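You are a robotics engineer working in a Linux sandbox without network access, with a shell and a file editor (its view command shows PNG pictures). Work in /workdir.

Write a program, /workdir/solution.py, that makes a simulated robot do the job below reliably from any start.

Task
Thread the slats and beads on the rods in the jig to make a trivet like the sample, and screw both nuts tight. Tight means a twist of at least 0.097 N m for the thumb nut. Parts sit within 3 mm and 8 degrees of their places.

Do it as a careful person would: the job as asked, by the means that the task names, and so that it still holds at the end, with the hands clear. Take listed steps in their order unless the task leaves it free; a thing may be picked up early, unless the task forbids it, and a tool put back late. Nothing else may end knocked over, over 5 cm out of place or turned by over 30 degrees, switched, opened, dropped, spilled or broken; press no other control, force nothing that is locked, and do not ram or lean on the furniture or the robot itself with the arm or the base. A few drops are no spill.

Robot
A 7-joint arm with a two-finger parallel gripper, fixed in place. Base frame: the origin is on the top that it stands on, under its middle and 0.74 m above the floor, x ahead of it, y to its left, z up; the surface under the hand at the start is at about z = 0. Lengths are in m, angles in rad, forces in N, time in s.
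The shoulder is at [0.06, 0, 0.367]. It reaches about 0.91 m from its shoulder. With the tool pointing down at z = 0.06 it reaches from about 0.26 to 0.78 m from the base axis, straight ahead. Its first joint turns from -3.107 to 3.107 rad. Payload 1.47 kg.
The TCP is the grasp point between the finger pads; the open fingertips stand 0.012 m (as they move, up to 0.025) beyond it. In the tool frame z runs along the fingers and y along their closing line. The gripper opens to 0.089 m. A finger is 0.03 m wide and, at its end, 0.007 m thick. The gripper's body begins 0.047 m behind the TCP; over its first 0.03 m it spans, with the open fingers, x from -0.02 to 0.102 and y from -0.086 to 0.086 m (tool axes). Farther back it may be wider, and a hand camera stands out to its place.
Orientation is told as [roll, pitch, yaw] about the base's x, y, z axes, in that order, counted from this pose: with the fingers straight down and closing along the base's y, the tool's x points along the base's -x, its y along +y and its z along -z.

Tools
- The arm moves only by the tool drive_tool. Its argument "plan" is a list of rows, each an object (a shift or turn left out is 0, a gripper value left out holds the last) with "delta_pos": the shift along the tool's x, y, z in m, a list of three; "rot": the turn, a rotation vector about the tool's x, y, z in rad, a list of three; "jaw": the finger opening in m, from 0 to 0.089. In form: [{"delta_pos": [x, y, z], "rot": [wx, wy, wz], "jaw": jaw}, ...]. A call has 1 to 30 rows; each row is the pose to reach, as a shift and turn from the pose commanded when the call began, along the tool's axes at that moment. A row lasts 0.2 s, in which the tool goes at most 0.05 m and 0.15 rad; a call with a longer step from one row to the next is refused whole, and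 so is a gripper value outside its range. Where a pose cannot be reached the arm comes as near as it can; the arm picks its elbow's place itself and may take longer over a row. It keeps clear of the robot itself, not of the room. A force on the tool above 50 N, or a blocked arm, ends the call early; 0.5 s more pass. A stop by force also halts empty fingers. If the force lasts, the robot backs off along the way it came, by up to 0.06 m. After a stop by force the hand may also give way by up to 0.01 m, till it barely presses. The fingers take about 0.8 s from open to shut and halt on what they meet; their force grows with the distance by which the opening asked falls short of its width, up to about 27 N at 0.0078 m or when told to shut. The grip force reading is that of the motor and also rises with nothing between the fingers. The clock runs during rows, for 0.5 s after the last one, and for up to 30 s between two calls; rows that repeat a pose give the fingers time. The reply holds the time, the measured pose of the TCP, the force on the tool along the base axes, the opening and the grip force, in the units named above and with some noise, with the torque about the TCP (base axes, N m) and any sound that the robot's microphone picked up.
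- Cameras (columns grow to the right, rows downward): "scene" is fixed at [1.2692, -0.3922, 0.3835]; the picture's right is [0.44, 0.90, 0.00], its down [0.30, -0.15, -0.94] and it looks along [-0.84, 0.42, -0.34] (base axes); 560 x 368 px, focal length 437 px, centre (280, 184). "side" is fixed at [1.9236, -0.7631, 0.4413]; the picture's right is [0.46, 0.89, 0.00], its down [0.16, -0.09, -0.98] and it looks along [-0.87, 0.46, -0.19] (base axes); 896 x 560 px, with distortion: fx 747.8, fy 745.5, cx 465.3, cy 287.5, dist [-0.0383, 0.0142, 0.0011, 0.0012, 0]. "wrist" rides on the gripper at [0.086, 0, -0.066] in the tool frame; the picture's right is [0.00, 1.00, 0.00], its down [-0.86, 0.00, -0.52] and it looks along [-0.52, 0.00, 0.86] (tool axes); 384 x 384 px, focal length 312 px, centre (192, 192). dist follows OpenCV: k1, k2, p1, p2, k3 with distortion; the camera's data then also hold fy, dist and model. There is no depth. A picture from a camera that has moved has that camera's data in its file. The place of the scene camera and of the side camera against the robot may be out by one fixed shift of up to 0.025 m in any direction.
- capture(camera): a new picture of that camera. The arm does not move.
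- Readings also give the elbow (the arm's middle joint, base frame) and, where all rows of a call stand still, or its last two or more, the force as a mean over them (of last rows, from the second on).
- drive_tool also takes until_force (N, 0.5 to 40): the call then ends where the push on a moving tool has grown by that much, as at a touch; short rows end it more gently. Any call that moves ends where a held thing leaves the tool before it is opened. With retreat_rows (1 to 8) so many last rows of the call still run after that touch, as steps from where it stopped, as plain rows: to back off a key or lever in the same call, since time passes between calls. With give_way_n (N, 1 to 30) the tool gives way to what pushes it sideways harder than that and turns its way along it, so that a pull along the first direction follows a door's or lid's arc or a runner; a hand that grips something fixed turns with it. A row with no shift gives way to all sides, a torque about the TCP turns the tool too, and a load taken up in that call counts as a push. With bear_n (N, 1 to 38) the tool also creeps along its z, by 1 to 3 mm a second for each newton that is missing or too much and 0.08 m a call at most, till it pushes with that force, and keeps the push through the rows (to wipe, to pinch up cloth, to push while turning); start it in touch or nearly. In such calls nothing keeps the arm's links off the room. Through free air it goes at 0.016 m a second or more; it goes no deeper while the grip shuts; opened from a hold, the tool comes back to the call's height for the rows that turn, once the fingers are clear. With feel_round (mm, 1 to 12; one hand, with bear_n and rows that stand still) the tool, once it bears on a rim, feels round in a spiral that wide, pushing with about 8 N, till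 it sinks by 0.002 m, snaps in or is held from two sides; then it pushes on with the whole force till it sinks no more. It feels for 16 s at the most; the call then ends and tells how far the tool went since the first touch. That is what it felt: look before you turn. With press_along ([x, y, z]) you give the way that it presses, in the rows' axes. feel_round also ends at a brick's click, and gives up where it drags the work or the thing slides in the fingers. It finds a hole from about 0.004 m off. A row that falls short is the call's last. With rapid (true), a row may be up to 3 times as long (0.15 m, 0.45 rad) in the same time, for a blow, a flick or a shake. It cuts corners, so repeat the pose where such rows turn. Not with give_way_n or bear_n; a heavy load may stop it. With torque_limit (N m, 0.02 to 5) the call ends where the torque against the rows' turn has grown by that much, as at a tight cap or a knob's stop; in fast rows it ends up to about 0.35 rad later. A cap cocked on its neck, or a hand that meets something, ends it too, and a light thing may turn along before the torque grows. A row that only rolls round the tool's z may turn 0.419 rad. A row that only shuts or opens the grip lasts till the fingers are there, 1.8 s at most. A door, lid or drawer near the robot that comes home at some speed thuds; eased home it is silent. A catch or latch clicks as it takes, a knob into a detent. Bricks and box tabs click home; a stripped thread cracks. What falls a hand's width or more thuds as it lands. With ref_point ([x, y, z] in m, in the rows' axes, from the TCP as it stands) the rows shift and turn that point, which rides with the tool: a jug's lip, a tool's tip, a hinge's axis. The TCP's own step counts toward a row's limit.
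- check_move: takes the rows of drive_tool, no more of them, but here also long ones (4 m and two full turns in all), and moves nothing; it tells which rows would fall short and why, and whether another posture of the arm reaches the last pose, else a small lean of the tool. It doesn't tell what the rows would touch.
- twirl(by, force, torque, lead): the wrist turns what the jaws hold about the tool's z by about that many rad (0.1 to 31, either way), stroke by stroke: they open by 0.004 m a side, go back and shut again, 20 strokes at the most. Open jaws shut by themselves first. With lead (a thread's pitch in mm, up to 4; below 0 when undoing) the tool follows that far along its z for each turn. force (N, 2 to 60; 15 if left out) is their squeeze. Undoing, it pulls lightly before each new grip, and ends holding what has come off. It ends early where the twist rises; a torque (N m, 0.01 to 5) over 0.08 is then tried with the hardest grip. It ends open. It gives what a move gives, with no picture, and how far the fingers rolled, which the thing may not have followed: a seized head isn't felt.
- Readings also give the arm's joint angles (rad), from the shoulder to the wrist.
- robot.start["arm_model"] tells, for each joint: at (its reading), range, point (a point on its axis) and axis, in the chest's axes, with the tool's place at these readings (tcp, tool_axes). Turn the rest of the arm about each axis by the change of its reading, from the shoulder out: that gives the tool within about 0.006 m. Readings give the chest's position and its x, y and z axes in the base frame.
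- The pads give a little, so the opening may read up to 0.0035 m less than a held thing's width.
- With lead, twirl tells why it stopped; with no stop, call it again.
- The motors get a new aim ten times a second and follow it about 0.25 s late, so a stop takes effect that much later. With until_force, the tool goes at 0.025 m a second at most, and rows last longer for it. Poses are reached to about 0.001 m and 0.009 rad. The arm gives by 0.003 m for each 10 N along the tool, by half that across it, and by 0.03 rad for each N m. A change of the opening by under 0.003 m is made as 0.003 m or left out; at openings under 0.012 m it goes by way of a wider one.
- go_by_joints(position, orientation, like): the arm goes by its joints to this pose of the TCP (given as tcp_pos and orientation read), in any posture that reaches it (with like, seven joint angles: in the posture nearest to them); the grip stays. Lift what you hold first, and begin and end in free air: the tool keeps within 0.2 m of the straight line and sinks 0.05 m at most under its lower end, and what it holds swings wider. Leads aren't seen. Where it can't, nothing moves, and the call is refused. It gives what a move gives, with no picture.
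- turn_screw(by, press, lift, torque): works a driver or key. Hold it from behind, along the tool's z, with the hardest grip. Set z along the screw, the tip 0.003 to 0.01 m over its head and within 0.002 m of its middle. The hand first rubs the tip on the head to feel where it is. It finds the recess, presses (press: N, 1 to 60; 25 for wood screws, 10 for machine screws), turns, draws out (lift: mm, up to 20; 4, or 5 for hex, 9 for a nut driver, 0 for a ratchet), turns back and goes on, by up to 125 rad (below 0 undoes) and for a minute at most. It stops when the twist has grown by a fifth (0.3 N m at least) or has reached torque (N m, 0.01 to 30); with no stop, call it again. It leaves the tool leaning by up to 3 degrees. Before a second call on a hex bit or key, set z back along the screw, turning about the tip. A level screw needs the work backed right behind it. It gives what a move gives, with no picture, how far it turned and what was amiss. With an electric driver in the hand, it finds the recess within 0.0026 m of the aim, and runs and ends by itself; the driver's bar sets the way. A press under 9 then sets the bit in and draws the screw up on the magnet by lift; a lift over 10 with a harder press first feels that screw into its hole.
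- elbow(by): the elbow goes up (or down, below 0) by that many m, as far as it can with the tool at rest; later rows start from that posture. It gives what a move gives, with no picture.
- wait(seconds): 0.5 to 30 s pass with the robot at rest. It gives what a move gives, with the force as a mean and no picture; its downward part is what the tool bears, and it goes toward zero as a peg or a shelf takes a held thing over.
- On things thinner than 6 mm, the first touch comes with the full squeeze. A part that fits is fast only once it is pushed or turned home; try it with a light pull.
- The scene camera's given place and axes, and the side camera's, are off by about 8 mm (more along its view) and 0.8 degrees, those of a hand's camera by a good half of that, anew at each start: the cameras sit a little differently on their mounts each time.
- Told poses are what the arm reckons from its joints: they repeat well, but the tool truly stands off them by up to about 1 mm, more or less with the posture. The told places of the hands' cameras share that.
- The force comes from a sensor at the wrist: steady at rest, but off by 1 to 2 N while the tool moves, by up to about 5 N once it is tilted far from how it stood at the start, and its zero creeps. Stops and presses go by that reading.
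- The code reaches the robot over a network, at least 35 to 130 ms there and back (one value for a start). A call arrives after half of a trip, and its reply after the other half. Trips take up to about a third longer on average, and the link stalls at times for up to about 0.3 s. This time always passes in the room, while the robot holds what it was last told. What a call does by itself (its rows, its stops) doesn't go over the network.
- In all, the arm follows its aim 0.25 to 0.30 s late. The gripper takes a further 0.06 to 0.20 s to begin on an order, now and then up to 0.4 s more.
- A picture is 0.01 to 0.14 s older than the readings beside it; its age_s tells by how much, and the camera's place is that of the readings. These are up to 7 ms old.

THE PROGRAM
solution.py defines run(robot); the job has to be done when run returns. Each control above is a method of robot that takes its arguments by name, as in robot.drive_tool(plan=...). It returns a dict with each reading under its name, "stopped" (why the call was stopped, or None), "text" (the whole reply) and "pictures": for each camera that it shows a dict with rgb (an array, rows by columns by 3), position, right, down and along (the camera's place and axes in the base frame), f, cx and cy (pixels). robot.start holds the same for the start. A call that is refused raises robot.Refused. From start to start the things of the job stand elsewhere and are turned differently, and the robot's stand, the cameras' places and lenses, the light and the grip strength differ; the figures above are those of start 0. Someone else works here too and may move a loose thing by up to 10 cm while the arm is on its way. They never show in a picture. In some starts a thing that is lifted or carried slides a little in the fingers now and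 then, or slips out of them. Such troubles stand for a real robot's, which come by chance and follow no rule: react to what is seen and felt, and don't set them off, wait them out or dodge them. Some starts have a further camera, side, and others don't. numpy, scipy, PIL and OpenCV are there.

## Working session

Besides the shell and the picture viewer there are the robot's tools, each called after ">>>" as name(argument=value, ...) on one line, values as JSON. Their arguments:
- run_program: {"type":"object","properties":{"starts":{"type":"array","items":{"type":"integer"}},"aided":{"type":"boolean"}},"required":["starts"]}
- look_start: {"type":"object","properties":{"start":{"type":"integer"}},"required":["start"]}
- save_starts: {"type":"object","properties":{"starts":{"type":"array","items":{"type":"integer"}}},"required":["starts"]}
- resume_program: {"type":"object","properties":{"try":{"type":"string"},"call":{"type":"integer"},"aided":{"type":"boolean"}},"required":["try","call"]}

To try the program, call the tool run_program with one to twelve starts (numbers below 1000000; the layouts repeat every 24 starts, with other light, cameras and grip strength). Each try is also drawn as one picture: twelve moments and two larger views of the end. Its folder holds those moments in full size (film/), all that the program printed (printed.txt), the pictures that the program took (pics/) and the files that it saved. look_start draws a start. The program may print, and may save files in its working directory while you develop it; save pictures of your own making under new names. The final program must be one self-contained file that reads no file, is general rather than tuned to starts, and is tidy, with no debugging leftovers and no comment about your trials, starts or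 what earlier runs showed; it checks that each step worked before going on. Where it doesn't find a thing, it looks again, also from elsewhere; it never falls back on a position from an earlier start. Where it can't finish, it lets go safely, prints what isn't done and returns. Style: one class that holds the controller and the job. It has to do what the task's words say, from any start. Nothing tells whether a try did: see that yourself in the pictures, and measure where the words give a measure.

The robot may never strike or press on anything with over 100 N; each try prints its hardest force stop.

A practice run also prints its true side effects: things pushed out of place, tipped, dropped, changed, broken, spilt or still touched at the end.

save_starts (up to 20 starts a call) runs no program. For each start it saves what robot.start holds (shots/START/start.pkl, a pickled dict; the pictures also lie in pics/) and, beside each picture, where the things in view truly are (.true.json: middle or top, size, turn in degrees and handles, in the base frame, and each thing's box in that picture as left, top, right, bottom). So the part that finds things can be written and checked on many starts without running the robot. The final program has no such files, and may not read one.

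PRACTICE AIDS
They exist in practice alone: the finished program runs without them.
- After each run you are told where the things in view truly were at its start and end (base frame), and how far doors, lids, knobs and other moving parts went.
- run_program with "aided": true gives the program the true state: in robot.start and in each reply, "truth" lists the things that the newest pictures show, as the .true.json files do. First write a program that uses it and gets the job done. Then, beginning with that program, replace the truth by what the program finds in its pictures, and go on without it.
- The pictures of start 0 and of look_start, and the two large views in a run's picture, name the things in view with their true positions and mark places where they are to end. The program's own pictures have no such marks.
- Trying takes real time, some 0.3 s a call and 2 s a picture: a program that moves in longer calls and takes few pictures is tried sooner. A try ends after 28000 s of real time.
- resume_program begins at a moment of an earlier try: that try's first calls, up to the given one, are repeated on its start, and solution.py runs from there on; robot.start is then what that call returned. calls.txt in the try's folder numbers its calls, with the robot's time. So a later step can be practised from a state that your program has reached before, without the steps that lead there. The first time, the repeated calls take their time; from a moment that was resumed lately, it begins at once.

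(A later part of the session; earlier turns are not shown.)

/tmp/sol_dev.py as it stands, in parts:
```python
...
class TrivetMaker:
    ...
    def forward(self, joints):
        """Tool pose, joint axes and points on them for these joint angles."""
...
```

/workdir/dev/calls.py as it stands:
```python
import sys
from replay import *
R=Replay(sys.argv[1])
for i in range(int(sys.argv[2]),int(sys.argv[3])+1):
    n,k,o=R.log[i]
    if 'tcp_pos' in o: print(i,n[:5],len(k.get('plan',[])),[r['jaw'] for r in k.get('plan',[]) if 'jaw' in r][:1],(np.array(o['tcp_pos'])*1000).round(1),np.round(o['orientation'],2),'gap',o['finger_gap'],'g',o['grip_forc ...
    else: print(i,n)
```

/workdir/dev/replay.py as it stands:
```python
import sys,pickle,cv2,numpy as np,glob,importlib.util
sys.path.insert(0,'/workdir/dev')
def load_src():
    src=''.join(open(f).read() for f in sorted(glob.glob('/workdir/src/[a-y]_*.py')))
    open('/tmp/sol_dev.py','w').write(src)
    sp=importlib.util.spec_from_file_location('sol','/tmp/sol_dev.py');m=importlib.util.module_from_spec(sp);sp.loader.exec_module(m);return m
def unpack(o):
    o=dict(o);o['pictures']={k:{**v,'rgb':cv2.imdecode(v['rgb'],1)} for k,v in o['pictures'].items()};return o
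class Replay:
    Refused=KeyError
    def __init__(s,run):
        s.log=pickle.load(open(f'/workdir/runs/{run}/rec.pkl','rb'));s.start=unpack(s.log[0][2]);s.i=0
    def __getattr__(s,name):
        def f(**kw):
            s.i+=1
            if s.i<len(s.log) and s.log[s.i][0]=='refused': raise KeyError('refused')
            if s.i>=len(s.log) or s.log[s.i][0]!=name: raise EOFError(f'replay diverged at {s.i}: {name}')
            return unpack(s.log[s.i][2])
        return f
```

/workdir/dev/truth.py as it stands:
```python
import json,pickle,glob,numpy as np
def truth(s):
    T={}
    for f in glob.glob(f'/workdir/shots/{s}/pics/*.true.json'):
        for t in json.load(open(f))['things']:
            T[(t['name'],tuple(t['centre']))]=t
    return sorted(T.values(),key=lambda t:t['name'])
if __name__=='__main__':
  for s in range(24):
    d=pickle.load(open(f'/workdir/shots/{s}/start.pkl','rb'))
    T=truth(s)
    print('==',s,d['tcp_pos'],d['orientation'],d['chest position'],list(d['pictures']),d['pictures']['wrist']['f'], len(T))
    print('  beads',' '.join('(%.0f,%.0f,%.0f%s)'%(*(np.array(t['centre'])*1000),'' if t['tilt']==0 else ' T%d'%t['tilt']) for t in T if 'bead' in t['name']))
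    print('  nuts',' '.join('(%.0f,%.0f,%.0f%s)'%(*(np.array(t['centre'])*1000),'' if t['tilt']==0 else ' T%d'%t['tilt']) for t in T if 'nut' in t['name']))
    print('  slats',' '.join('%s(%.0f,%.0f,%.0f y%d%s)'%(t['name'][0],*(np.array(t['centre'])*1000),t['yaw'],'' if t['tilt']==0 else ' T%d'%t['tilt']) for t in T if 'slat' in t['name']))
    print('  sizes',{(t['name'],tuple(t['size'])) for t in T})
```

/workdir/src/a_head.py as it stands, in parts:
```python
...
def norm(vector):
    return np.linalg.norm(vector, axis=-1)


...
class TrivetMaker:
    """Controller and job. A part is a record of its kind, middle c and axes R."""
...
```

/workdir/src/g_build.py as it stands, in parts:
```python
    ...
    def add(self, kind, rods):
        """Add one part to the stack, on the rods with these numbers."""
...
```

```bash
cd /workdir/dev && cat > refus.py <<'E'
from replay import *
import sys
np.set_printoptions(precision=2,suppress=True,linewidth=200)
S=load_src()
for run in sys.argv[1:]:
    R=Replay(run); m=S.TrivetMaker(R)
    if run==sys.argv[1]:
        for k,v in m.arm.items(): print(k); print(v)
    last=None; n=0; seen=set()
    for i,(name,kw,o) in enumerate(R.log):
        if name=='refused' and 'like' in kw:
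            key=tuple(np.round(kw['position'],2))
            if key not in seen:
                seen.add(key)
                nxt=next(l[2] for l in R.log[i+1:] if 'joint angles' in l[2])
                print(run,i,'from',np.array(last['tcp_pos']),np.array(last['joint angles']),'\n     to',np.array(kw['position']),np.array(kw['like']),np.array(kw['orientation']),'\n     got',np.array(nxt['joint angles']))
        if 'joint angles' in o: last=o
        n+=name=='go_by_joints'
    print(run,'ok swings',n)
E
python3 refus.py 017_start1 017_start9 017_start18 017_start4 2>&1 | head -120
```

```text
at
[-0.82 -0.04  0.04  2.02  0.    1.16  2.36]
range
[[-3.05  3.05]
 [-2.02  2.06]
 [-3.05  3.05]
 [-0.05  3.16]
 [-3.05  3.05]
 [-1.66  3.11]
 [-3.05  3.05]]
point
[[ 0.06  0.    0.  ]
 [ 0.06  0.    0.  ]
 [ 0.05  0.01  0.29]
 [ 0.09 -0.03  0.29]
 [ 0.33 -0.27  0.23]
 [ 0.33 -0.27  0.23]
 [ 0.39 -0.32  0.13]]
axis
[[ 0.    0.    1.  ]
 [ 0.73  0.68  0.  ]
 [-0.03  0.03  1.  ]
 [ 0.7   0.71 -0.  ]
 [ 0.65 -0.65 -0.4 ]
 [ 0.7   0.71 -0.  ]
 [-0.   -0.   -1.  ]]
slides
[False False False False False False False]
tcp
[ 0.39 -0.32 -0.02]
tool_axes
[[-1. -0.  0.]
 [-0.  1. -0.]
 [-0. -0. -1.]]
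017_start1 4 from [ 0.42 -0.06  0.42] [-0.17 -0.84 -0.01  2.66  0.02  0.78 -0.04] 
     to [ 0.27 -0.22  0.38] [-0.81 -0.9   0.    2.68  0.02  1.06 -0.06] [0.   0.3  2.38] 
     got [-0.36 -0.96 -0.34  2.67 -0.36  1.11  0.27]
017_start1 238 from [0.77 0.1  0.29] [ 0.16  0.96 -0.    0.75 -0.05  1.33  0.48] 
     to [ 0.27 -0.21  0.38] [-0.8  -0.9   0.    2.68  0.02  1.06 -0.05] [0.   0.3  2.39] 
     got [-0.3  -0.97 -0.37  2.67 -0.4   1.13  0.31]
017_start1 ok swings 91
017_start9 4 from [ 0.42 -0.    0.42] [-0.01 -0.84  0.    2.67  0.    0.78  0.  ] 
     to [ 0.29 -0.18  0.38] [-0.67 -0.92  0.    2.69  0.01  1.07 -0.03] [0.  0.3 2.5] 
     got [-0.35 -0.95 -0.24  2.69 -0.26  1.1   0.2 ]
017_start9 492 from [ 0.59 -0.1   0.29] [-0.27  0.33 -0.03  1.72  0.3   1.21  1.06] 
     to [ 0.25 -0.08  0.28] [-0.42 -1.    0.    2.9  -0.    1.24 -0.25] [0.   0.   2.97] 
     got [-0.29 -1.01 -0.11  2.9  -0.1   1.25 -0.15]
017_start9 528 from [ 0.53 -0.03  0.29] [-0.34  0.23 -0.02  1.96  0.69  1.33  0.9 ] 
     to [ 0.25 -0.14  0.28] [-0.63 -0.88  0.    2.85 -0.    1.17 -0.48] [0.   0.   2.98] 
     got [-0.36 -0.9  -0.25  2.85 -0.21  1.19 -0.28]
017_start9 ok swings 92
017_start18 4 from [ 0.41 -0.07  0.42] [-0.21 -0.84 -0.01  2.66  0.02  0.78 -0.04] 
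     to [ 0.27 -0.21  0.38] [-0.79 -0.9   0.    2.69  0.02  1.06 -0.05] [0.  0.3 2.4] 
     got [-0.36 -0.96 -0.32  2.68 -0.34  1.11  0.26]
017_start18 430 from [ 0.54 -0.15  0.29] [-0.39  0.23 -0.03  1.85  0.29  1.21  0.95] 
     to [ 0.2  -0.15  0.29] [-0.8  -0.78  0.    2.77 -0.    1.32 -0.  ] [ 0.   -0.17  2.34] 
     got [-0.45 -0.82 -0.31  2.77 -0.21  1.35  0.23]
017_start18 486 from [ 0.48 -0.08  0.29] [-0.47  0.15 -0.03  2.05  0.63  1.38  0.8 ] 
     to [ 0.2  -0.19  0.28] [-0.95 -0.84  0.    2.84 -0.    1.15 -0.  ] [0.   0.   2.19] 
     got [-0.39 -0.94 -0.5   2.81 -0.42  1.24  0.39]
017_start18 541 from [ 0.53 -0.12  0.29] [-0.31  0.19 -0.06  1.92  0.3   1.19  0.99] 
     to [ 0.2  -0.08  0.29] [-0.41 -1.07  0.    2.9  -0.07  1.48 -0.39] [ 0.   -0.17  3.13] 
     got [-0.29 -1.07 -0.1   2.89 -0.14  1.49 -0.3 ]
017_start18 763 from [ 0.26 -0.25  0.29] [-0.93 -0.48  0.04  2.62  0.02  1.01 -2.77] 
     to [ 0.41 -0.25  0.29] [-0.63 -0.08  0.    3.   -0.   -0.82 -0.  ] [0.   1.05 2.52] 
     got [-1.07 -0.37  0.51  2.67  2.92  0.26 -2.75]
017_start18 ok swings 72
017_start4 4 from [ 0.42 -0.05  0.42] [-0.13 -0.84 -0.    2.66  0.02  0.78 -0.03] 
     to [ 0.27 -0.21  0.38] [-0.79 -0.9   0.    2.68  0.02  1.06 -0.05] [0.  0.3 2.4] 
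     got [-0.36 -0.96 -0.32  2.67 -0.34  1.11  0.27]
017_start4 405 from [ 0.49 -0.17  0.29] [-0.48  0.12 -0.01  2.    0.28  1.19  0.89] 
     to [ 0.18 -0.1   0.29] [-0.65 -1.02  0.    2.88 -0.04  1.45 -0.2 ] [ 0.   -0.18  2.7 ] 
     got [-0.34 -1.05 -0.26  2.87 -0.23  1.49  0.03]
017_start4 420 from [ 0.18 -0.1   0.29] [-0.31 -1.05 -0.27  2.86 -0.24  1.5   0.05] 
     to [ 0.22 -0.26  0.29] [-1.02 -0.36  0.    2.48 -0.    1.2  -0.  ] [ 0.   -0.18  2.12] 
     got [-0.41 -0.42 -0.56  2.48 -0.21  1.22  0.2 ]
017_start4 427 from [ 0.22 -0.27  0.29] [-0.35 -0.42 -0.62  2.47 -0.23  1.22  0.22] 
     to [ 0.17 -0.06  0.29] [-0.37 -1.25  0.    2.95 -0.06  1.61 -0.37] [ 0.   -0.18 -3.14] 
     got [-0.12 -1.28 -0.19  2.95 -0.21  1.64 -0.16]
017_start4 508 from [ 0.54 -0.15  0.29] [-0.4   0.23 -0.02  1.86  0.29  1.21  0.95] 
     to [ 0.14 -0.18  0.29] [-1.15 -0.81  0.    2.78 -0.    1.34 -0.  ] [ 0.   -0.18  1.99] 
     got [-0.41 -1.   -0.63  2.76 -0.45  1.47  0.5 ]
017_start4 599 from [ 0.11 -0.36  0.29] [-1.44 -0.5  -0.04  2.68  0.14  0.75 -0.58] 
     to [ 0.08 -0.24  0.31] [-1.48 -0.84  0.    2.75 -0.    1.23  0.22] [0.   0.   1.44] 
     got [-1.66 -0.85  0.15  2.75  0.12  1.24  0.11]
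017_start4 602 from [ 0.08 -0.24  0.31] [-1.66 -0.85  0.15  2.75  0.12  1.24  0.11] 
     to [ 0.21 -0.19  0.31] [-0.92 -0.84  0.    2.75 -0.    1.23 -0.22] [0.   0.   2.44] 
     got [-1.42 -0.91  0.41  2.73  0.33  1.29 -0.55]
017_start4 641 from [ 0.11 -0.36  0.29] [-1.44 -0.5  -0.05  2.68  0.13  0.75 -0.57] 
     to [ 0.29 -0.11  0.29] [-0.34 -1.01  0.    2.94 -0.14  0.99  0.57] [-0.    0.25  2.29] 
     got [-1.21 -1.35  0.75  2.89  0.78  1.29 -0.19]
017_start4 644 from [ 0.29 -0.11  0.29] [-1.21 -1.35  0.75  2.89  0.78  1.29 -0.19] 
     to [ 0.31 -0.07  0.29] [-0.36 -1.01  0.    2.94  0.14  0.99 -0.57] [ 0.    0.25 -2.99] 
     got [-1.24 -1.32  0.7   2.86  0.9   1.45 -1.23]
017_start4 647 from [ 0.31 -0.07  0.29] [-1.24 -1.32  0.7   2.86  0.9   1.45 -1.23] 
     to [ 0.24 -0.14  0.29] [-0.55 -1.16  0.    3.   -0.14  1.1   0.56] [0.   0.25 2.07] 
     got [-1.56 -1.61  0.76  2.92  0.86  1.54 -0.33]
017_start4 650 from [ 0.24 -0.14  0.29] [-1.56 -1.61  0.76  2.92  0.86  1.54 -0.33] 
     to [ 0.27 -0.11  0.29] [-0.58 -1.16  0.    3.    0.14  1.1  -0.57] [0.   0.25 3.07] 
     got [-1.33 -1.38  0.58  2.93  0.8   1.45 -1.16]
017_start4 671 from [ 0.47 -0.09  0.29] [-0.21 -0.27 -0.04  2.49  0.17  0.7  -0.61] 
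     to [ 0.24 -0.23  0.41] [-0.96 -0.9   0.    2.6   0.07  1.15 -0.25] [0.   0.3  2.41] 
     got [-0.36 -1.   -0.39  2.58 -0.38  1.23  0.18]
017_start4 713 from [ 0.48 -0.19  0.34] [-0.28 -0.23 -0.05  2.34 -0.34  0.78  0.91] 
     to [ 0.25 -0.19  0.29] [-0.7  -0.96  0.    2.92 -0.15  0.96  0.58] [0.   0.25 1.94] 
     got [-0.35 -1.   -0.33  2.9  -0.5   1.05  0.86]
017_start4 716 from [ 0.25 -0.19  0.29] [-0.35 -1.   -0.33  2.9  -0.5   1.05  0.86] 
     to [ 0.28 -0.15  0.29] [-0.71 -0.96  0.    2.92  0.15  0.96 -0.58] [0.   0.25 2.94] 
     got [-0.05 -1.14 -0.62  2.89 -0.57  1.09  0.  ]
017_start4 751 from [ 0.48 -0.19  0.34] [-0.33 -0.23 -0.01  2.33 -0.31  0.78  0.89] 
     to [ 0.25 -0.17  0.29] [-0.64 -1.03  0.    2.95 -0.14  1.    0.57] [-0.    0.25  1.99] 
     got [-0.34 -1.05 -0.28  2.93 -0.45  1.08  0.83]
017_start4 754 from [ 0.25 -0.17  0.29] [-0.34 -1.05 -0.28  2.93 -0.45  1.08  0.83] 
     to [ 0.27 -0.13  0.29] [-0.66 -1.03  0.    2.95  0.14  1.   -0.57] [0.   0.25 2.99] 
     got [-0.05 -1.19 -0.58  2.92 -0.54  1.12 -0.02]
017_start4 761 from [ 0.11 -0.36  0.29] [-1.44 -0.5  -0.04  2.68  0.14  0.75 -0.58] 
     to [ 0.23 -0.15  0.29] [-0.59 -1.21  0.    3.01 -0.14  1.13  0.56] [0.   0.25 2.03] 
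     got [-1.26 -1.41  0.58  2.98  0.58  1.29 -0.06]
017_start4 764 from [ 0.23 -0.15  0.29] [-1.26 -1.41  0.58  2.98  0.58  1.29 -0.06] 
     to [ 0.25 -0.11  0.29] [-0.63 -1.21  0.    3.01  0.14  1.13 -0.56] [0.   0.25 3.03] 
```

View /workdir/start0/pics/000_side.png

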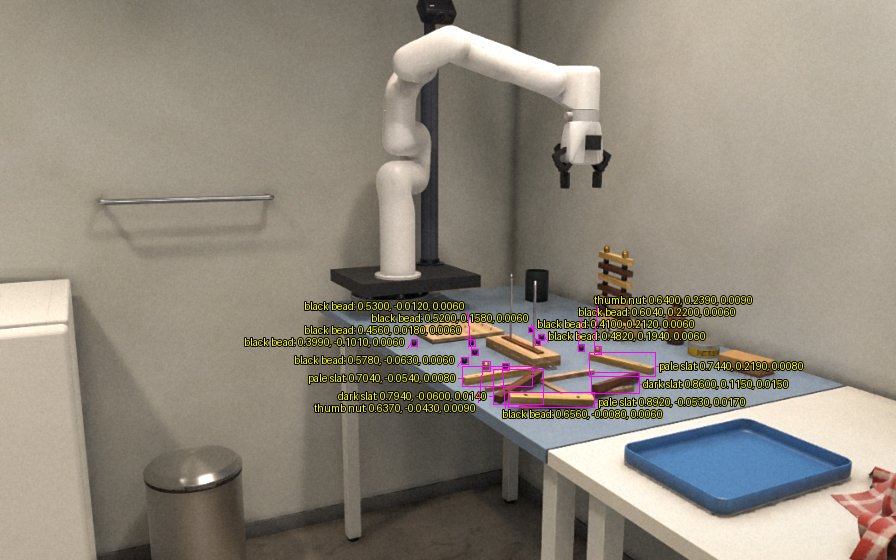

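```bash
cd /workdir && sed -n 120,200p runs/017_start4/notes.txt | cut -c1-240; cd dev; python3 truth.py | grep -v sizes | cut -c1-260
```

```text
 #379 seen_seated(pale, [530.4 -71.7   0. ], 0.0943) -> True  
#379 add(pale, [0, 1]) -> None  [9s]
  #379 grip_for(bead[271.6  62.4   6.3] y0 t0 m0.94 h0.79 v4) -> pose[272.  62.  28.] tilt 0 gap 28 cost 0.0 room 13.3 sq True  
  #386 measure(bead[271.9  62.1   6.3] y0 t0 m0.83 h1.37 v4, [namespace(p=array([0.2825074 , 0.024798) -> True TRUE black bead [271.  62.   6.] y136 t0 
  #386 grip_for(bead[271.9  62.1   6.3] y0 t0 m0.83 h1.37 v4) -> pose[272.  62.  28.] tilt 0 gap 28 cost 0.0 room 13.4 sq True  
 #390 pick(bead[271.9  62.1   6.3] y0 t0 m0.83 h1.37 v4) -> True gap 13.7 held bead[ 0.2  0.  21.8] y0 t0 m0.83 h1.37 v4 
  #394 check_held() -> True bead[ 2.3  0.  21.8] y34 t0 m0.97 h1.37 v4 
 #397 start_on_rods([482.3 -71.7   0. ], 0.0050) -> True  
 #403 seen_seated(bead, [482.3 -71.7   0. ], 0.1093) -> True  
#403 add(bead, [0]) -> None  
  #403 grip_for(bead[ 180.1 -102.5    6.3] y0 t0 m0.93 h0.82 v3) -> pose[ 184. -104.   30.] tilt 10 gap 28 cost 5.6 room 7.6 sq False  
    REFUSED go_by_joints it found no way there; nothing moved
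  #414 measure(bead[ 180.3 -103.1    6.3] y0 t0 m0.87 h1.28 v3, [3]) -> True TRUE black bead [ 180. -103.    6.] y-109 t0 
  #414 grip_for(bead[ 180.3 -103.1    6.3] y0 t0 m0.87 h1.28 v3) -> pose[ 184. -105.   30.] tilt 10 gap 28 cost 5.6 room 7.6 sq False  
 #418 pick(bead[ 180.3 -103.1    6.3] y0 t0 m0.87 h1.28 v3) -> True gap 14.4 held bead[-0.5  0.  23.7] y180 t10 m0.87 h1.28 v3 
    REFUSED go_by_joints it found no way there; nothing moved
    #423 drive stopped at [ 222.6 -263.7   29.5] aim [ 222.46 -264.     23.5 ] F [-0.4  0.   0.3] stopped in row 17: the force on the tool changed by as much as was asked; the commanded po
 #425 put_down() -> None  
  #425 grip_for(bead[163.8 -59.6   6.3] y0 t0 m0.93 h0.87 v4) -> pose[168. -60.  30.] tilt 10 gap 28 cost 5.7 room 7.5 sq False  
    REFUSED go_by_joints it found no way there; nothing moved
    #430 TEXT out of reach, approached as far as the arm can: row 5 (row 5: joint 2, 4 at its end (1 is at the shoulder); short by 0.036 m and 0.0 rad)
    #430 drive stopped at [169.7 -59.8 145.9] aim [168.18 -59.56  74.51] F [-0.5 -0.3 -0.2] None
 #430 pick(bead[163.8 -59.6   6.3] y0 t0 m0.93 h0.87 v4) -> False gap 28.5 held None 
    REFUSED go_by_joints it found no way there; nothing moved
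    #433 swing True drive_tool [ 274.53 -208.65  380.  ] [ 0.66 -1.52 -0.69  2.57 -1.02  1.8   0.93] None
 #453 take_stock([10]) -> None 
      dark[ 584.4 -279.8    7.5] y3 t0 m0.86 h1.16 v3
      pale[499.4 236.2   7.5] y-2 t0 m0.90 h0.88 v2
      nut[ 259.9 -113.1   20.6] y0 t0 m0.85 h0.00 v5
      nut[ 481.5 -267.2    8.6] y0 t0 m0.86 h0.00 v3
      bead[163.9 -59.9   6.3] y0 t0 m0.94 h0.90 v4
      bead[ 140.6 -180.7    6.3] y0 t0 m0.93 h0.76 v3
      bead[ 219.9 -259.1    6.3] y0 t0 m0.94 h0.79 v2 
  #453 grip_for(bead[ 219.9 -259.1    6.3] y0 t0 m0.94 h0.79 v2) -> pose[ 220. -259.   28.] tilt 0 gap 28 cost 0.0 room 20.0 sq True  
  #462 measure(bead[ 220.5 -259.4    6.3] y0 t0 m0.86 h1.60 v2, [3]) -> True TRUE black bead [ 220. -259.    6.] y-141 t0 
  #462 grip_for(bead[ 220.5 -259.4    6.3] y0 t0 m0.86 h1.60 v2) -> pose[ 220. -259.   28.] tilt 0 gap 28 cost 0.0 room 20.0 sq True  
 #466 pick(bead[ 220.5 -259.4    6.3] y0 t0 m0.86 h1.60 v2) -> True gap 14.4 held bead[-0.5  0.  22.2] y0 t0 m0.86 h1.60 v2 
  #470 check_held() -> True bead[ 0.4  0.  22.2] y98 t0 m0.96 h1.60 v2 
 #473 start_on_rods([578.5 -71.7   0. ], 0.0050) -> True  
 #479 seen_seated(bead, [578.5 -71.7   0. ], 0.1093) -> True  
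#479 add(bead, [1]) -> None  
  #479 grip_for(dark[ 584.4 -279.8    7.5] y3 t0 m0.86 h1.16 v3) -> pose[ 584. -280.   28.] tilt 0 gap 30 cost 0.3 room 20.0 sq True  
  #489 measure(dark[ 585.  -279.7    7.5] y3 t0 m0.75 h1.68 v3, [3]) -> True TRUE dark slat [ 584. -280.    8.] y-177 t0 
  #489 grip_for(dark[ 585.  -279.7    7.5] y3 t0 m0.75 h1.68 v3) -> pose[ 585. -280.   28.] tilt 0 gap 30 cost 0.3 room 20.0 sq True  
 #493 pick(dark[ 585.  -279.7    7.5] y3 t0 m0.75 h1.68 v3) -> True gap 15.9 held dark[ 0.4  0.  20.5] y0 t0 m0.75 h1.68 v3 
  #497 check_held() -> True dark[-0.1  0.  21.8] y0 t0 m0.81 h1.68 v3 
 #500 start_on_rods([530.4 -71.7   0. ], 0.0050) -> True  
 #506 seen_seated(dark, [530.4 -71.7   0. ], 0.1219) -> True  
#506 add(dark, [0, 1]) -> None  
  #506 grip_for(bead[ 140.6 -180.7    6.3] y0 t0 m0.93 h0.76 v3) -> pose[ 142. -185.   30.] tilt 10 gap 28 cost 5.4 room 12.2 sq False  
    REFUSED go_by_joints it found no way there; nothing moved
    #509 swing True drive_tool [ 142.39 -184.64  286.91] [-0.41 -1.   -0.63  2.76 -0.45  1.47  0.5 ] None
  #516 measure(bead[ 141.  -181.3    6.3] y0 t0 m0.87 h1.68 v3, [3]) -> True TRUE black bead [ 140. -181.    6.] y77 t0 
  #516 grip_for(bead[ 141.  -181.3    6.3] y0 t0 m0.87 h1.68 v3) -> pose[ 143. -185.   30.] tilt 10 gap 28 cost 5.4 room 12.6 sq False  
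 #520 pick(bead[ 141.  -181.3    6.3] y0 t0 m0.87 h1.68 v3) -> True gap 14.4 held bead[-0.1  0.  23.7] y179 t10 m0.87 h1.68 v3 
    #524 drive stopped at [ 282.9 -263.3   29.5] aim [ 282.7  -263.12   23.6 ] F [-0.3  0.1  0.3] stopped in row 17: the force on the tool changed by as much as was asked; the commanded po
 #526 put_down() -> None  
  #526 grip_for(bead[ 280.2 -260.2    6.3] y-50 t0 m0.87 h1.68 v0) -> pose[ 280. -260.   28.] tilt 0 gap 28 cost 0.0 room 20.0 sq True  
  #536 measure(bead[ 280.2 -259.8    6.3] y0 t0 m0.86 h1.67 v0, [3]) -> True TRUE black bead [ 279. -260.    6.] y94 t0 
  #536 grip_for(bead[ 280.2 -259.8    6.3] y0 t0 m0.86 h1.67 v0) -> pose[ 280. -260.   28.] tilt 0 gap 28 cost 0.0 room 20.0 sq True  
 #541 pick(bead[ 280.2 -259.8    6.3] y0 t0 m0.86 h1.67 v0) -> True gap 14.1 held bead[ 0.7  0.  22.4] y153 t0 m0.86 h1.67 v0 
  #545 check_held() -> True bead[ 1.1  0.  22.4] y-19 t0 m0.97 h1.67 v0 
 #551 start_on_rods([482.3 -71.7   0. ], 0.0050) -> True  
 #557 seen_seated(bead, [482.3 -71.7   0. ], 0.1369) -> True  
    #566 drive stopped at [482.6 -76.3 178.1] aim [482.05 -76.48 172.09] F [-0.8 -0.1  1.5] stopped in row 10: the force on the tool changed by as much as was asked; the commanded po
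 #566 pressed_home([482.3 -71.7   0. ], 0.1495) -> True  
#566 add(bead, [0]) -> None  
  #566 grip_for(bead[163.9 -59.9   6.3] y0 t0 m0.94 h0.90 v4) -> pose[168. -60.  30.] tilt 10 gap 28 cost 5.7 room 7.5 sq False  
    REFUSED go_by_joints it found no way there; nothing moved
    #570 TEXT heard: thud
    #571 TEXT out of reach, approached as far as the arm can: row 5 (row 5: joint 2, 4 at its end (1 is at the shoulder); short by 0.036 m and 0.0 rad)
    #571 drive stopped at [169.6 -59.7 146. ] aim [168.23 -59.9   74.51] F [-0.5 -0.3 -0.1] None
 #571 pick(bead[163.9 -59.9   6.3] y0 t0 m0.94 h0.90 v4) -> False gap 28.1 held None 
    REFUSED go_by_joints it found no way there; nothing moved
    #574 swing True drive_tool [ 274.53 -208.65  380.  ] [ 0.66 -1.54 -0.69  2.57 -1.02  1.8   0.93] None
    REFUSED go_by_joints it found no way there; nothing moved
    REFUSED go_by_joints it found no way there; nothing moved
 #604 take_stock([10]) -> None 
      pale[499.3 236.5   7.5] y-2 t0 m0.90 h0.81 v2
      nut[ 262.6 -112.3   20.6] y0 t0 m0.69 h0.00 v6
      nut[ 481.4 -266.9    8.6] y0 t0 m0.88 h0.00 v3
== 0 [0.4008, 0.3528, 0.3651] [0.0, 0.0, 0.0] [0.0001, 0.0002, 0.3669] ['scene', 'wrist', 'side'] 311.6 16
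  beads (456,18,6) (410,212,6) (482,194,6) (604,220,6) (520,158,6) (399,-101,6) (578,-63,6) (656,-8,6) (530,-12,6)
  nuts (640,239,9) (637,-43,9)
  slats d(794,-60,14 y118 T8) d(860,115,15 y-68 T12) p(704,-54,8 y92) p(892,-53,17 y-107 T17) p(744,219,8 y18)
== 1 [0.3872, -0.3245, 0.3494] [0.0, 0.002, 0.0] [-0.0, -0.0002, 0.3668] ['scene', 'wrist', 'side'] 311.6 16
  beads (389,-200,6) (304,-259,6) (441,-188,6) (393,66,6) (337,72,6) (390,-6,6) (349,-114,6) (502,97,6) (182,-284,6) (301,-22,18)
  nuts (492,-27,9)
  slats d(773,105,8 y-18) d(827,13,15 y-10 T6) p(761,-263,8 y4) p(620,-166,8 y101) p(603,64,8 y91)
== 2 [0.3973, -0.2057, 0.3168] [-0.002, 0.0, 0.003] [-0.0001, -0.0001, 0.367] ['scene', 'wrist', 'side'] 311.6 16
  beads (359,-273,6) (213,-74,6) (557,13,6) (221,-138,6) (745,-100,6) (504,-278,6) (459,-183,6) (426,30,6) (501,-172,6) (390,-121,18)
  nuts (415,67,9)
  slats d(713,95,8 y-23) d(855,104,8 y-87) p(653,-258,8 y-160) p(855,-44,16 y19 T3) p(662,1,8 y162)
== 3 [0.3116, 0.2799, 0.2608] [0.0, 0.0, 0.0] [0.0002, -0.0, 0.367] ['scene', 'wrist', 'side'] 311.6 16
  beads (360,145,6) (422,46,6) (428,-211,6) (80,-195,6) (464,137,6) (559,-148,6) (287,-200,6) (605,-104,6) (264,87,6) (440,-134,6)
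  nuts (565,27,9)
  slats d(738,38,18 y152) d(719,209,8 y-27) p(782,-217,8 y7) p(717,-155,18 y173) p(560,230,8 y64)
== 4 [0.4069, -0.2241, 0.3619] [0.0, 0.0, 0.0] [0.0, 0.0001, 0.367] ['scene', 'wrist', 'side'] 311.6 16
  beads (333,-237,6) (539,-139,6) (496,-186,6) (164,-60,6) (368,42,6) (402,-132,6) (180,-103,6) (436,-174,6) (140,-181,6) (271,62,6)
  nuts (260,-113,21)
  slats d(584,-280,8 y-177) d(577,76,8 y146) p(668,-166,13 y-9 T4) p(778,-47,18 y12) p(729,101,8 y74 T90)
== 5 [0.4237, -0.3073, 0.2729] [0.002, -0.002, 0.0] [-0.0, 0.0001, 0.367] ['scene', 'wrist', 'side'] 311.6 16
  beads (301,55,6) (492,-171,6) (659,-128,6) (462,112,6) (182,-216,6) (445,-202,6) (439,-136,6) (258,-252,6) (527,-157,6) (339,21,6)
  nuts (393,67,9)
  slats d(754,-207,8 y146) d(848,143,8 y-126) p(739,-85,16 y-3 T6) p(597,17,8 y12) p(621,143,8 y-66)
== 6 [0.0384, -0.4789, 0.3448] [-0.002, 0.0, 0.0] [-0.0001, 0.0001, 0.3671] ['scene', 'wrist', 'side'] 311.6 16
  beads (219,-505,6) (220,-188,6) (183,-90,6) (325,-270,6) (264,-223,6) (73,-406,6) (141,-418,6) (259,-575,6) (162,-458,6) (135,-487,6)
  nuts (402,-333,9)
  slats d(404,-748,8 y101) d(533,-620,16 y-2 T8) p(472,-316,8 y-36) p(282,-611,8 y51) p(621,-451,8 y-143)
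== 7 [0.4165, -0.029, 0.3702] [0.0, 0.0, 0.0] [-0.0, -0.0001, 0.367] ['scene', 'wrist', 'side'] 311.6 16
  beads (431,-220,6) (463,-163,6) (476,84,6) (368,-138,6) (406,-103,6) (348,61,6) (412,143,6) (414,53,6) (289,87,6) (339,-203,6)
  nuts (206,-214,9)
  slats d(587,-165,8 y13) d(733,169,8 y93) p(838,-48,16 y-7 T6) p(680,-232,8 y167) p(584,69,8 y-35)
== 8 [0.3235, -0.2371, 0.3536] [0.0, 0.002, 0.0] [-0.0001, -0.0001, 0.367] ['scene', 'wrist', 'side'] 311.6 16
  beads (128,-412,6) (479,-309,6) (367,-272,6) (92,-278,18) (308,-442,6) (58,-234,18) (88,-184,18) (288,-469,6) (243,-300,6) (412,-229,6)
  nuts (510,-354,9)
  slats d(331,-552,8 y-104) d(477,-458,8 y44) p(477,-648,18 y157) p(567,-279,8 y105) p(645,-546,17 y-157 T16)
== 9 [0.4261, -0.2149, 0.3585] [0.002, 0.0, 0.0] [0.0, 0.0002, 0.3671] ['scene', 'wrist', 'side'] 311.6 16
  beads (416,133,6) (610,95,6) (499,-132,6) (382,-187,6) (532,92,6) (255,-138,7 T90) (239,-83,6) (571,-142,6) (323,110,6) (482,131,6)
  nuts (408,-97,21)
  slats d(564,-85,8 y179) d(821,56,16 y21 T7) p(835,-186,13 y17 T4) p(862,-51,18 y-158) p(753,209,8 y-164)
== 10 [0.2536, -0.3282, 0.3152] [0.0, 0.002, 0.002] [-0.0, 0.0001, 0.3669] ['scene', 'wrist', 'side'] 311.6 16
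  beads (386,-154,6) (456,-156,6) (403,64,6) (168,15,6) (399,-246,6) (496,-200,6) (357,-14,6) (366,-204,6) (482,100,6) (423,13,6)
  nuts (226,-288,9)
  slats d(863,-158,8 y-89 T90) d(761,113,8 y120) p(746,-294,8 y172) p(579,2,8 y11) p(591,-202,8 y-56)
== 11 [0.4532, 0.0947, 0.3175] [0.0, 0.0, 0.0] [0.0001, 0.0001, 0.367] ['scene', 'wrist', 'side'] 311.6 16
  beads (424,28,6) (244,-234,6) (172,-164,6) (410,-185,6) (417,-226,6) (648,21,6) (139,-244,6) (394,-123,6) (493,63,6) (331,36,6)
  nuts (524,-258,9)
  slats d(710,-186,14 y-84 T11) d(861,-66,16 y3 T7) p(528,-175,8 y-36) p(863,-174,13 y117 T6) p(631,111,8 y142)
== 12 [0.447, -0.1205, 0.2828] [0.0, 0.0, 0.002] [-0.0, -0.0001, 0.367] ['scene', 'wrist', 'side'] 311.6 16
  beads (406,-399,6) (441,-438,6) (259,1,6) (493,-235,6) (430,-135,6) (480,-460,6) (320,-297,6) (545,-406,6) (393,-360,6) (424,-88,6)
  nuts (254,-309,9)
  slats d(640,-268,8 y127) d(658,-475,18 y115) p(318,-408,8 y-35) p(545,-574,13 y-23 T5) p(742,-254,8 y-45)
== 13 [0.3491, 0.2693, 0.3024] [0.0, 0.002, -0.002] [0.0001, -0.0001, 0.3671] ['scene', 'wrist', 'side'] 311.6 16
  beads (231,-94,18) (539,62,6) (423,66,6) (298,-202,6) (335,141,6) (227,144,6) (397,-97,6) (456,51,6) (343,-78,18) (309,-68,18)
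  nuts (466,-149,9)
  slats d(872,-132,16 y158 T6) d(799,212,8 y58) p(569,-181,8 y153) p(720,-63,17 y-4 T7) p(505,172,8 y134)
== 14 [0.3369, -0.2756, 0.3219] [-0.003, 0.0, 0.0] [-0.0002, 0.0001, 0.367] ['scene', 'wrist', 'side'] 311.6 16
  beads (373,-22,6) (355,-125,6) (509,91,6) (423,87,6) (257,-225,6) (485,-98,6) (297,-84,18) (540,-76,6) (582,71,6) (396,-44,6 T180)
  nuts (391,-130,9)
  slats d(736,-97,8 y-28) d(821,37,18 y-155) p(676,-199,8 y24) p(646,155,8 y150) p(774,197,8 y-99)
== 15 [-0.0188, -0.3944, 0.3183] [0.0, 0.0, 0.0] [-0.0, 0.0001, 0.3671] ['scene', 'wrist', 'side'] 311.6 16
  beads (38,-231,6) (55,-306,6) (308,-525,6) (439,-125,6) (197,-408,6) (194,-178,18) (263,-390,6) (106,-318,6) (430,-275,6)
  nuts (96,-192,9) (462,-202,9)
  slats d(337,-392,8 y-44) d(543,-339,8 y159) p(342,-481,8 y-44) p(470,-676,14 y-171 T7) p(701,-367,8 y29)
== 16 [0.38, 0.1244, 0.3699] [0.0, 0.002, -0.001] [0.0001, -0.0, 0.367] ['scene', 'wrist', 'side'] 311.6 16
  beads (207,102,6) (643,358,6) (249,372,6) (261,429,6) (389,85,6) (198,202,18) (203,392,6) (370,264,6) (597,321,6) (146,245,6)
  nuts (461,248,9)
  slats d(696,455,8 y-56) d(457,649,8 y-95) p(376,732,8 y34) p(551,408,8 y38) p(310,573,8 y-8)
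== 17 [0.3271, -0.227, 0.3335] [0.0, 0.0, 0.0] [0.0001, 0.0001, 0.367] ['scene', 'wrist', 'side'] 311.6 16
  beads (462,2,6) (396,222,6) (505,-26,6) (692,-58,6) (517,142,6) (519,236,6) (506,10,6) (531,272,6) (620,155,6) (496,-130,6)
  nuts (244,53,9)
  slats d(709,59,9 y-89 T14) d(826,247,8 y-15) p(888,-23,15 y79 T21) p(756,-118,8 y1) p(749,12,8 y-92)
== 18 [0.4583, 0.0655, 0.3148] [0.0, 0.0, 0.0] [0.0, 0.0, 0.3671] ['scene', 'wrist', 'side'] 311.6 16
  beads (201,-146,18) (299,-259,6) (277,55,6) (375,-59,6) (412,62,6) (412,-183,6) (339,47,6) (442,-134,6) (197,-192,18) (506,95,6)
  nuts (192,-77,21)
  slats d(783,-48,15 y-139 T8) d(800,122,8 y-152) p(724,-200,18 y56) p(531,-180,8 y-2) p(582,108,8 y121)
== 19 [0.1845, 0.4619, 0.2829] [0.0, 0.0, 0.002] [-0.0, -0.0, 0.3668] ['scene', 'wrist', 'side'] 311.6 16
  beads (324,287,6) (403,122,6) (519,307,6) (419,255,6) (318,54,6) (334,516,6) (452,298,6) (304,446,6) (297,364,6) (199,391,6)
  nuts (461,242,9)
  slats d(592,358,8 y-18) d(527,536,15 y-160 T6) p(705,438,14 y15 T9) p(357,599,8 y163) p(474,684,8 y0)
== 20 [0.2716, -0.3634, 0.2902] [0.0, 0.0, 0.0] [-0.0001, -0.0001, 0.3671] ['scene', 'wrist', 'side'] 311.6 16
  beads (328,-65,18) (516,143,6) (494,-224,6) (302,51,6) (633,-136,6) (624,-200,6) (491,84,6) (222,-173,18) (530,62,6) (293,-57,18)
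  nuts (191,-216,9)
  slats d(651,80,8 y-16) d(702,-50,8 y-98) p(846,-71,18 y8) p(639,234,8 y148) p(511,-119,8 y-170)
== 21 [0.2143, -0.4533, 0.2713] [0.0, 0.0, 0.0] [-0.0, 0.0002, 0.3671] ['scene', 'wrist', 'side'] 311.6 16
  beads (287,-296,6) (110,-501,6) (187,-420,6) (283,-244,6) (346,-330,6) (150,-58,6) (127,-324,18) (201,-87,6) (58,-303,18) (358,-236,6)
  nuts (148,-470,9)
  slats d(357,-510,8 y-144) d(360,-673,13 y152 T4) p(213,-520,8 y85) p(428,-274,8 y21) p(510,-427,8 y-45)
== 22 [0.4142, 0.2068, 0.3261] [0.0, 0.0, 0.0] [-0.0, -0.0, 0.367] ['scene', 'wrist', 'side'] 311.6 16
  beads (528,102,6) (331,23,18) (344,133,6) (573,-78,6) (389,178,6) (517,-46,6) (338,-155,6) (231,25,6) (232,-147,6) (436,122,6)
  nuts (249,-48,9)
  slats d(885,-106,16 y137 T8) d(724,-104,8 y79) p(661,128,8 y14) p(532,-144,8 y160) p(795,255,8 y103)
== 23 [0.2455, 0.3066, 0.3562] [-0.002, -0.002, 0.002] [-0.0002, 0.0001, 0.367] ['scene', 'wrist', 'side'] 311.6 16
  beads (515,-157,6) (282,-178,6) (530,-91,6) (573,130,6) (242,205,6) (188,133,6) (478,183,6) (407,216,6) (518,124,6)
  nuts (515,201,9) (420,-119,9)
  slats d(677,-82,8 y65) d(585,271,8 y162) p(795,-109,15 y-54 T9) p(868,7,17 y173 T4) p(765,149,8 y-159 T90)
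```

```bash
cd /workdir/dev && python3 - <<'E'
from replay import *
np.set_printoptions(precision=3,suppress=True,linewidth=200)
S=load_src()
for run,idx in (('017_start4',(405,406,407,408,416,417,418,428,429,430,510,511,518)),('017_start18',(765,769,770))):
    R=Replay(run); m=S.TrivetMaker(R)
    for i in idx:
        o=R.log[i][2]
        if 'joint angles' in o:
            j=np.array(o['joint angles']); pts=m.forward(j)[3]
            print(run,i,np.array(o['tcp_pos']),j,'wrist dist',round(np.linalg.norm(pts[5]-pts[1]),3))
R=Replay('017_start9')
for i,l in enumerate(R.log):
    o=l[2]
    if 'orientation' in o and abs(o['orientation'][1])>1.0: print(i,l[0],o['tcp_pos'],o['joint angles'])
E
grep -n -B8 -A14 thud ../runs/017_start1/notes.txt | cut -c1-200; python3 calls.py 017_start1 128 140
```

```text
017_start4 406 [ 0.184 -0.105  0.287] [-0.34  -1.047 -0.264  2.868 -0.225  1.487  0.028] wrist dist 0.22
017_start4 407 [ 0.184 -0.104  0.286] [-0.34  -1.047 -0.264  2.869 -0.225  1.487  0.028] wrist dist 0.22
017_start4 408 [ 0.184 -0.104  0.075] [-0.257 -0.119 -0.56   3.142 -0.447  0.295  0.077] wrist dist 0.139
017_start4 416 [ 0.184 -0.105  0.05 ] [-0.166  0.112 -0.38   3.124  0.223  0.087 -0.326] wrist dist 0.144
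017_start4 417 [ 0.185 -0.105  0.03 ] [-0.503  0.265 -0.04   3.089  0.262 -0.042 -0.358] wrist dist 0.155
017_start4 418 [ 0.185 -0.104  0.029] [-0.508  0.264 -0.038  3.086  0.258 -0.028 -0.36 ] wrist dist 0.155
017_start4 428 [ 0.168 -0.06   0.287] [-0.124 -1.279 -0.192  2.946 -0.215  1.644 -0.164] wrist dist 0.197
017_start4 429 [ 0.168 -0.06   0.287] [-0.124 -1.279 -0.194  2.944 -0.215  1.644 -0.164] wrist dist 0.198
017_start4 430 [ 0.17  -0.06   0.146] [ 0.412 -2.016 -1.466  3.164 -1.365  2.168  0.478] wrist dist 0.133
017_start4 510 [ 0.142 -0.185  0.075] [ 0.286 -0.089 -1.557  3.011 -0.349  0.325  0.234] wrist dist 0.178
017_start4 511 [ 0.179 -0.169  0.1  ] [-0.037 -0.284 -1.14   3.    -0.55   0.508  0.531] wrist dist 0.181
017_start4 518 [ 0.143 -0.185  0.049] [-0.311  0.222 -0.599  2.955  0.766  0.237 -0.52 ] wrist dist 0.194
017_start18 765 [ 0.409 -0.253  0.142] [-2.142 -0.983  1.93   2.752  3.06   0.86  -2.044] wrist dist 0.254
017_start18 769 [ 0.411 -0.254  0.135] [-1.963 -1.424  2.016  2.749  3.061  0.908 -1.55 ] wrist dist 0.255
017_start18 770 [ 0.411 -0.253  0.131] [-1.974 -1.422  2.025  2.742  3.061  0.913 -1.55 ] wrist dist 0.257
564 go_by_joints [0.5084, -0.1952, 0.2866] [-0.4, 0.072, -0.005, 2.806, 0.01, -0.78, -0.005]
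565 drive_tool [0.5082, -0.1946, 0.0561] [-0.393, 1.065, -0.012, 2.426, 0.009, -1.393, 0.012]
566 drive_tool [0.5089, -0.1952, 0.0279] [-0.393, 1.168, -0.012, 2.346, 0.009, -1.415, 0.014]
567 drive_tool [0.5089, -0.1951, 0.0278] [-0.393, 1.168, -0.012, 2.346, 0.009, -1.415, 0.014]
568 drive_tool [0.4924, -0.1878, 0.0403] [-0.391, 1.134, -0.012, 2.424, 0.01, -1.461, 0.016]
569 drive_tool [0.4911, -0.1882, 0.2861] [-0.37, 0.031, -0.037, 2.869, 0.009, -0.801, -0.003]
37- #112 pressed_home([431.3 -72.3   0. ], 0.0391) -> True  
38-#112 add(bead, [0]) -> None  
39-  #112 grip_for(bead[ 347.9 -114.4    6.3] y0 t0 m0.88 h0.99 v13) -> pose[ 348. -114.   28.] tilt 0 gap 28 cost 0.0 room 7.7 sq True  
40-  #122 measure(bead[ 348.6 -113.9    6.3] y0 t0 m0.90 h1.21 v13, [3]) -> True TRUE black bead [ 349. -114.    6.] y-112 t0 
41-  #122 grip_for(bead[ 348.6 -113.9    6.3] y0 t0 m0.90 h1.21 v13) -> pose[ 349. -114.   28.] tilt 0 gap 28 cost 0.0 room 7.0 sq True  
42- #126 pick(bead[ 348.6 -113.9    6.3] y0 t0 m0.90 h1.21 v13) -> True gap 14.3 held bead[-0.3  0.  22.4] y-90 t0 m0.90 h1.21 v13 
43-  #130 check_held() -> True bead[ 0.8  0.  22.4] y-94 t0 m0.97 h1.21 v13 
44- #133 start_on_rods([527.2 -72.9   0. ], 0.0050) -> True  
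45:    #135 TEXT heard: thud
46- #139 seen_seated(bead, [527.2 -72.9   0. ], 0.0265) -> True  
47-#139 add(bead, [1]) -> None  
48-  #139 grip_for(pale[ 619.1 -166.9    7.5] y101 t0 m0.81 h0.79 v7) -> pose[ 619. -167.   28.] tilt 0 gap 30 cost 0.5 room 20.0 sq True  
49-  #149 measure(pale[ 620.4 -167.     7.5] y101 t0 m0.89 h1.48 v7, [3]) -> True TRUE pale slat [ 620. -166.    8.] y101 t0 
50-  #149 grip_for(pale[ 620.4 -167.     7.5] y101 t0 m0.89 h1.48 v7) -> pose[ 620. -167.   28.] tilt 0 gap 30 cost 0.5 room 20.0 sq True  
51- #153 pick(pale[ 620.4 -167.     7.5] y101 t0 m0.89 h1.48 v7) -> True gap 16.1 held pale[ 0.   0.  20.9] y180 t0 m0.89 h1.48 v7 
52-  #157 check_held() -> True pale[-0.4  0.  21.8] y-180 t0 m0.73 h1.48 v7 
53- #160 start_on_rods([479.3 -72.6   0. ], 0.0050) -> True  
54- #166 seen_seated(pale, [479.3 -72.6   0. ], 0.0391) -> True  
55-    #172 drive stopped at [479.8 -78.   83.4] aim [479.22 -77.78  76.79] F [-0.2 -0.5  1.8] stopped in row 29: the force on the tool changed by as much as was asked; the commanded po
56- #172 pressed_home([479.3 -72.6   0. ], 0.0541) -> True  
57-#172 add(pale, [0, 1]) -> None  
58-  #172 grip_for(bead[300.1 -22.4  18.3] y0 t0 m0.91 h0.93 v7) -> pose[300. -22.  43.] tilt 0 gap 28 cost 0.0 room 6.5 sq True  
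59-  #182 measure(bead[300.3 -22.1  18.3] y0 t0 m0.89 h1.36 v7, [3]) -> True TRUE black bead [301. -22.  18.] y20 t0 
128 go_by 0 [] [ 527.3 -143.   288.8] [0.   0.   3.13] gap 0.0143 g 25.6 F [0.4, -0.4, 0.4] [0.06, 0.08, 0.01] t 184.7 None
129 drive 3 [] [ 527.2 -142.7  232.2] [ 0.   -0.    3.13] gap 0.0143 g 25.1 F [0.4, -0.4, 0.2] [0.06, 0.07, 0.01] t 185.9 None
130 capture
131 drive 3 [] [526.5 -72.8 217.4] [0.   0.   3.14] gap 0.0143 g 24.7 F [0.2, -0.3, 0.3] [0.06, 0.04, 0.01] t 187.2 None
132 drive 1 [] [526.7 -72.6 209. ] [0.   0.   3.14] gap 0.0143 g 25.6 F [0.3, -0.4, 0.3] [0.06, 0.06, 0.01] t 188.2 None
133 drive 6 [] [526.6 -72.6 197.4] [0.   0.   3.14] gap 0.0143 g 24.7 F [0.2, -0.3, 0.4] [0.04, 0.05, 0.01] t 189.9 None
134 drive 13 [] [526.7 -72.7 135.6] [0.   0.   3.14] gap 0.0143 g 25.0 F [0.1, -0.2, 0.4] [0.04, 0.03, 0.01] t 193.1 None
135 drive 2 [0.0263] [526.7 -72.7 135.5] [0.   0.   3.14] gap 0.0264 g 0.0 F [0.2, -0.3, 0.5] [0.05, 0.04, 0.02] t 194.6 None
136 drive 5 [] [526.2 -72.6 284.4] [0.   0.   3.14] gap 0.0264 g 0.0 F [0.5, -0.3, 0.2] [0.05, 0.08, 0.01] t 196.2 None
137 go_by 0 [] [ 539.6 -258.5  287.9] [ 0.   -0.3   1.64] gap 0.0264 g 0.0 F [0.2, -0.2, 0.4] [0.02, 0.06, 0.01] t 198.8 None
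138 drive 2 [] [ 539.4 -258.5  252.9] [ 0.   -0.3   1.64] gap 0.0264 g 0.1 F [0.2, -0.2, 0.3] [0.02, 0.04, 0.01] t 200.6 None
139 capture
140 drive 2 [] [ 539.2 -259.5  289.1] [ 0.   -0.3   1.64] gap 0.0264 g 0.0 F [0.1, -0.2, 0.3] [0.03, 0.04, 0.01] t 201.9 None
```

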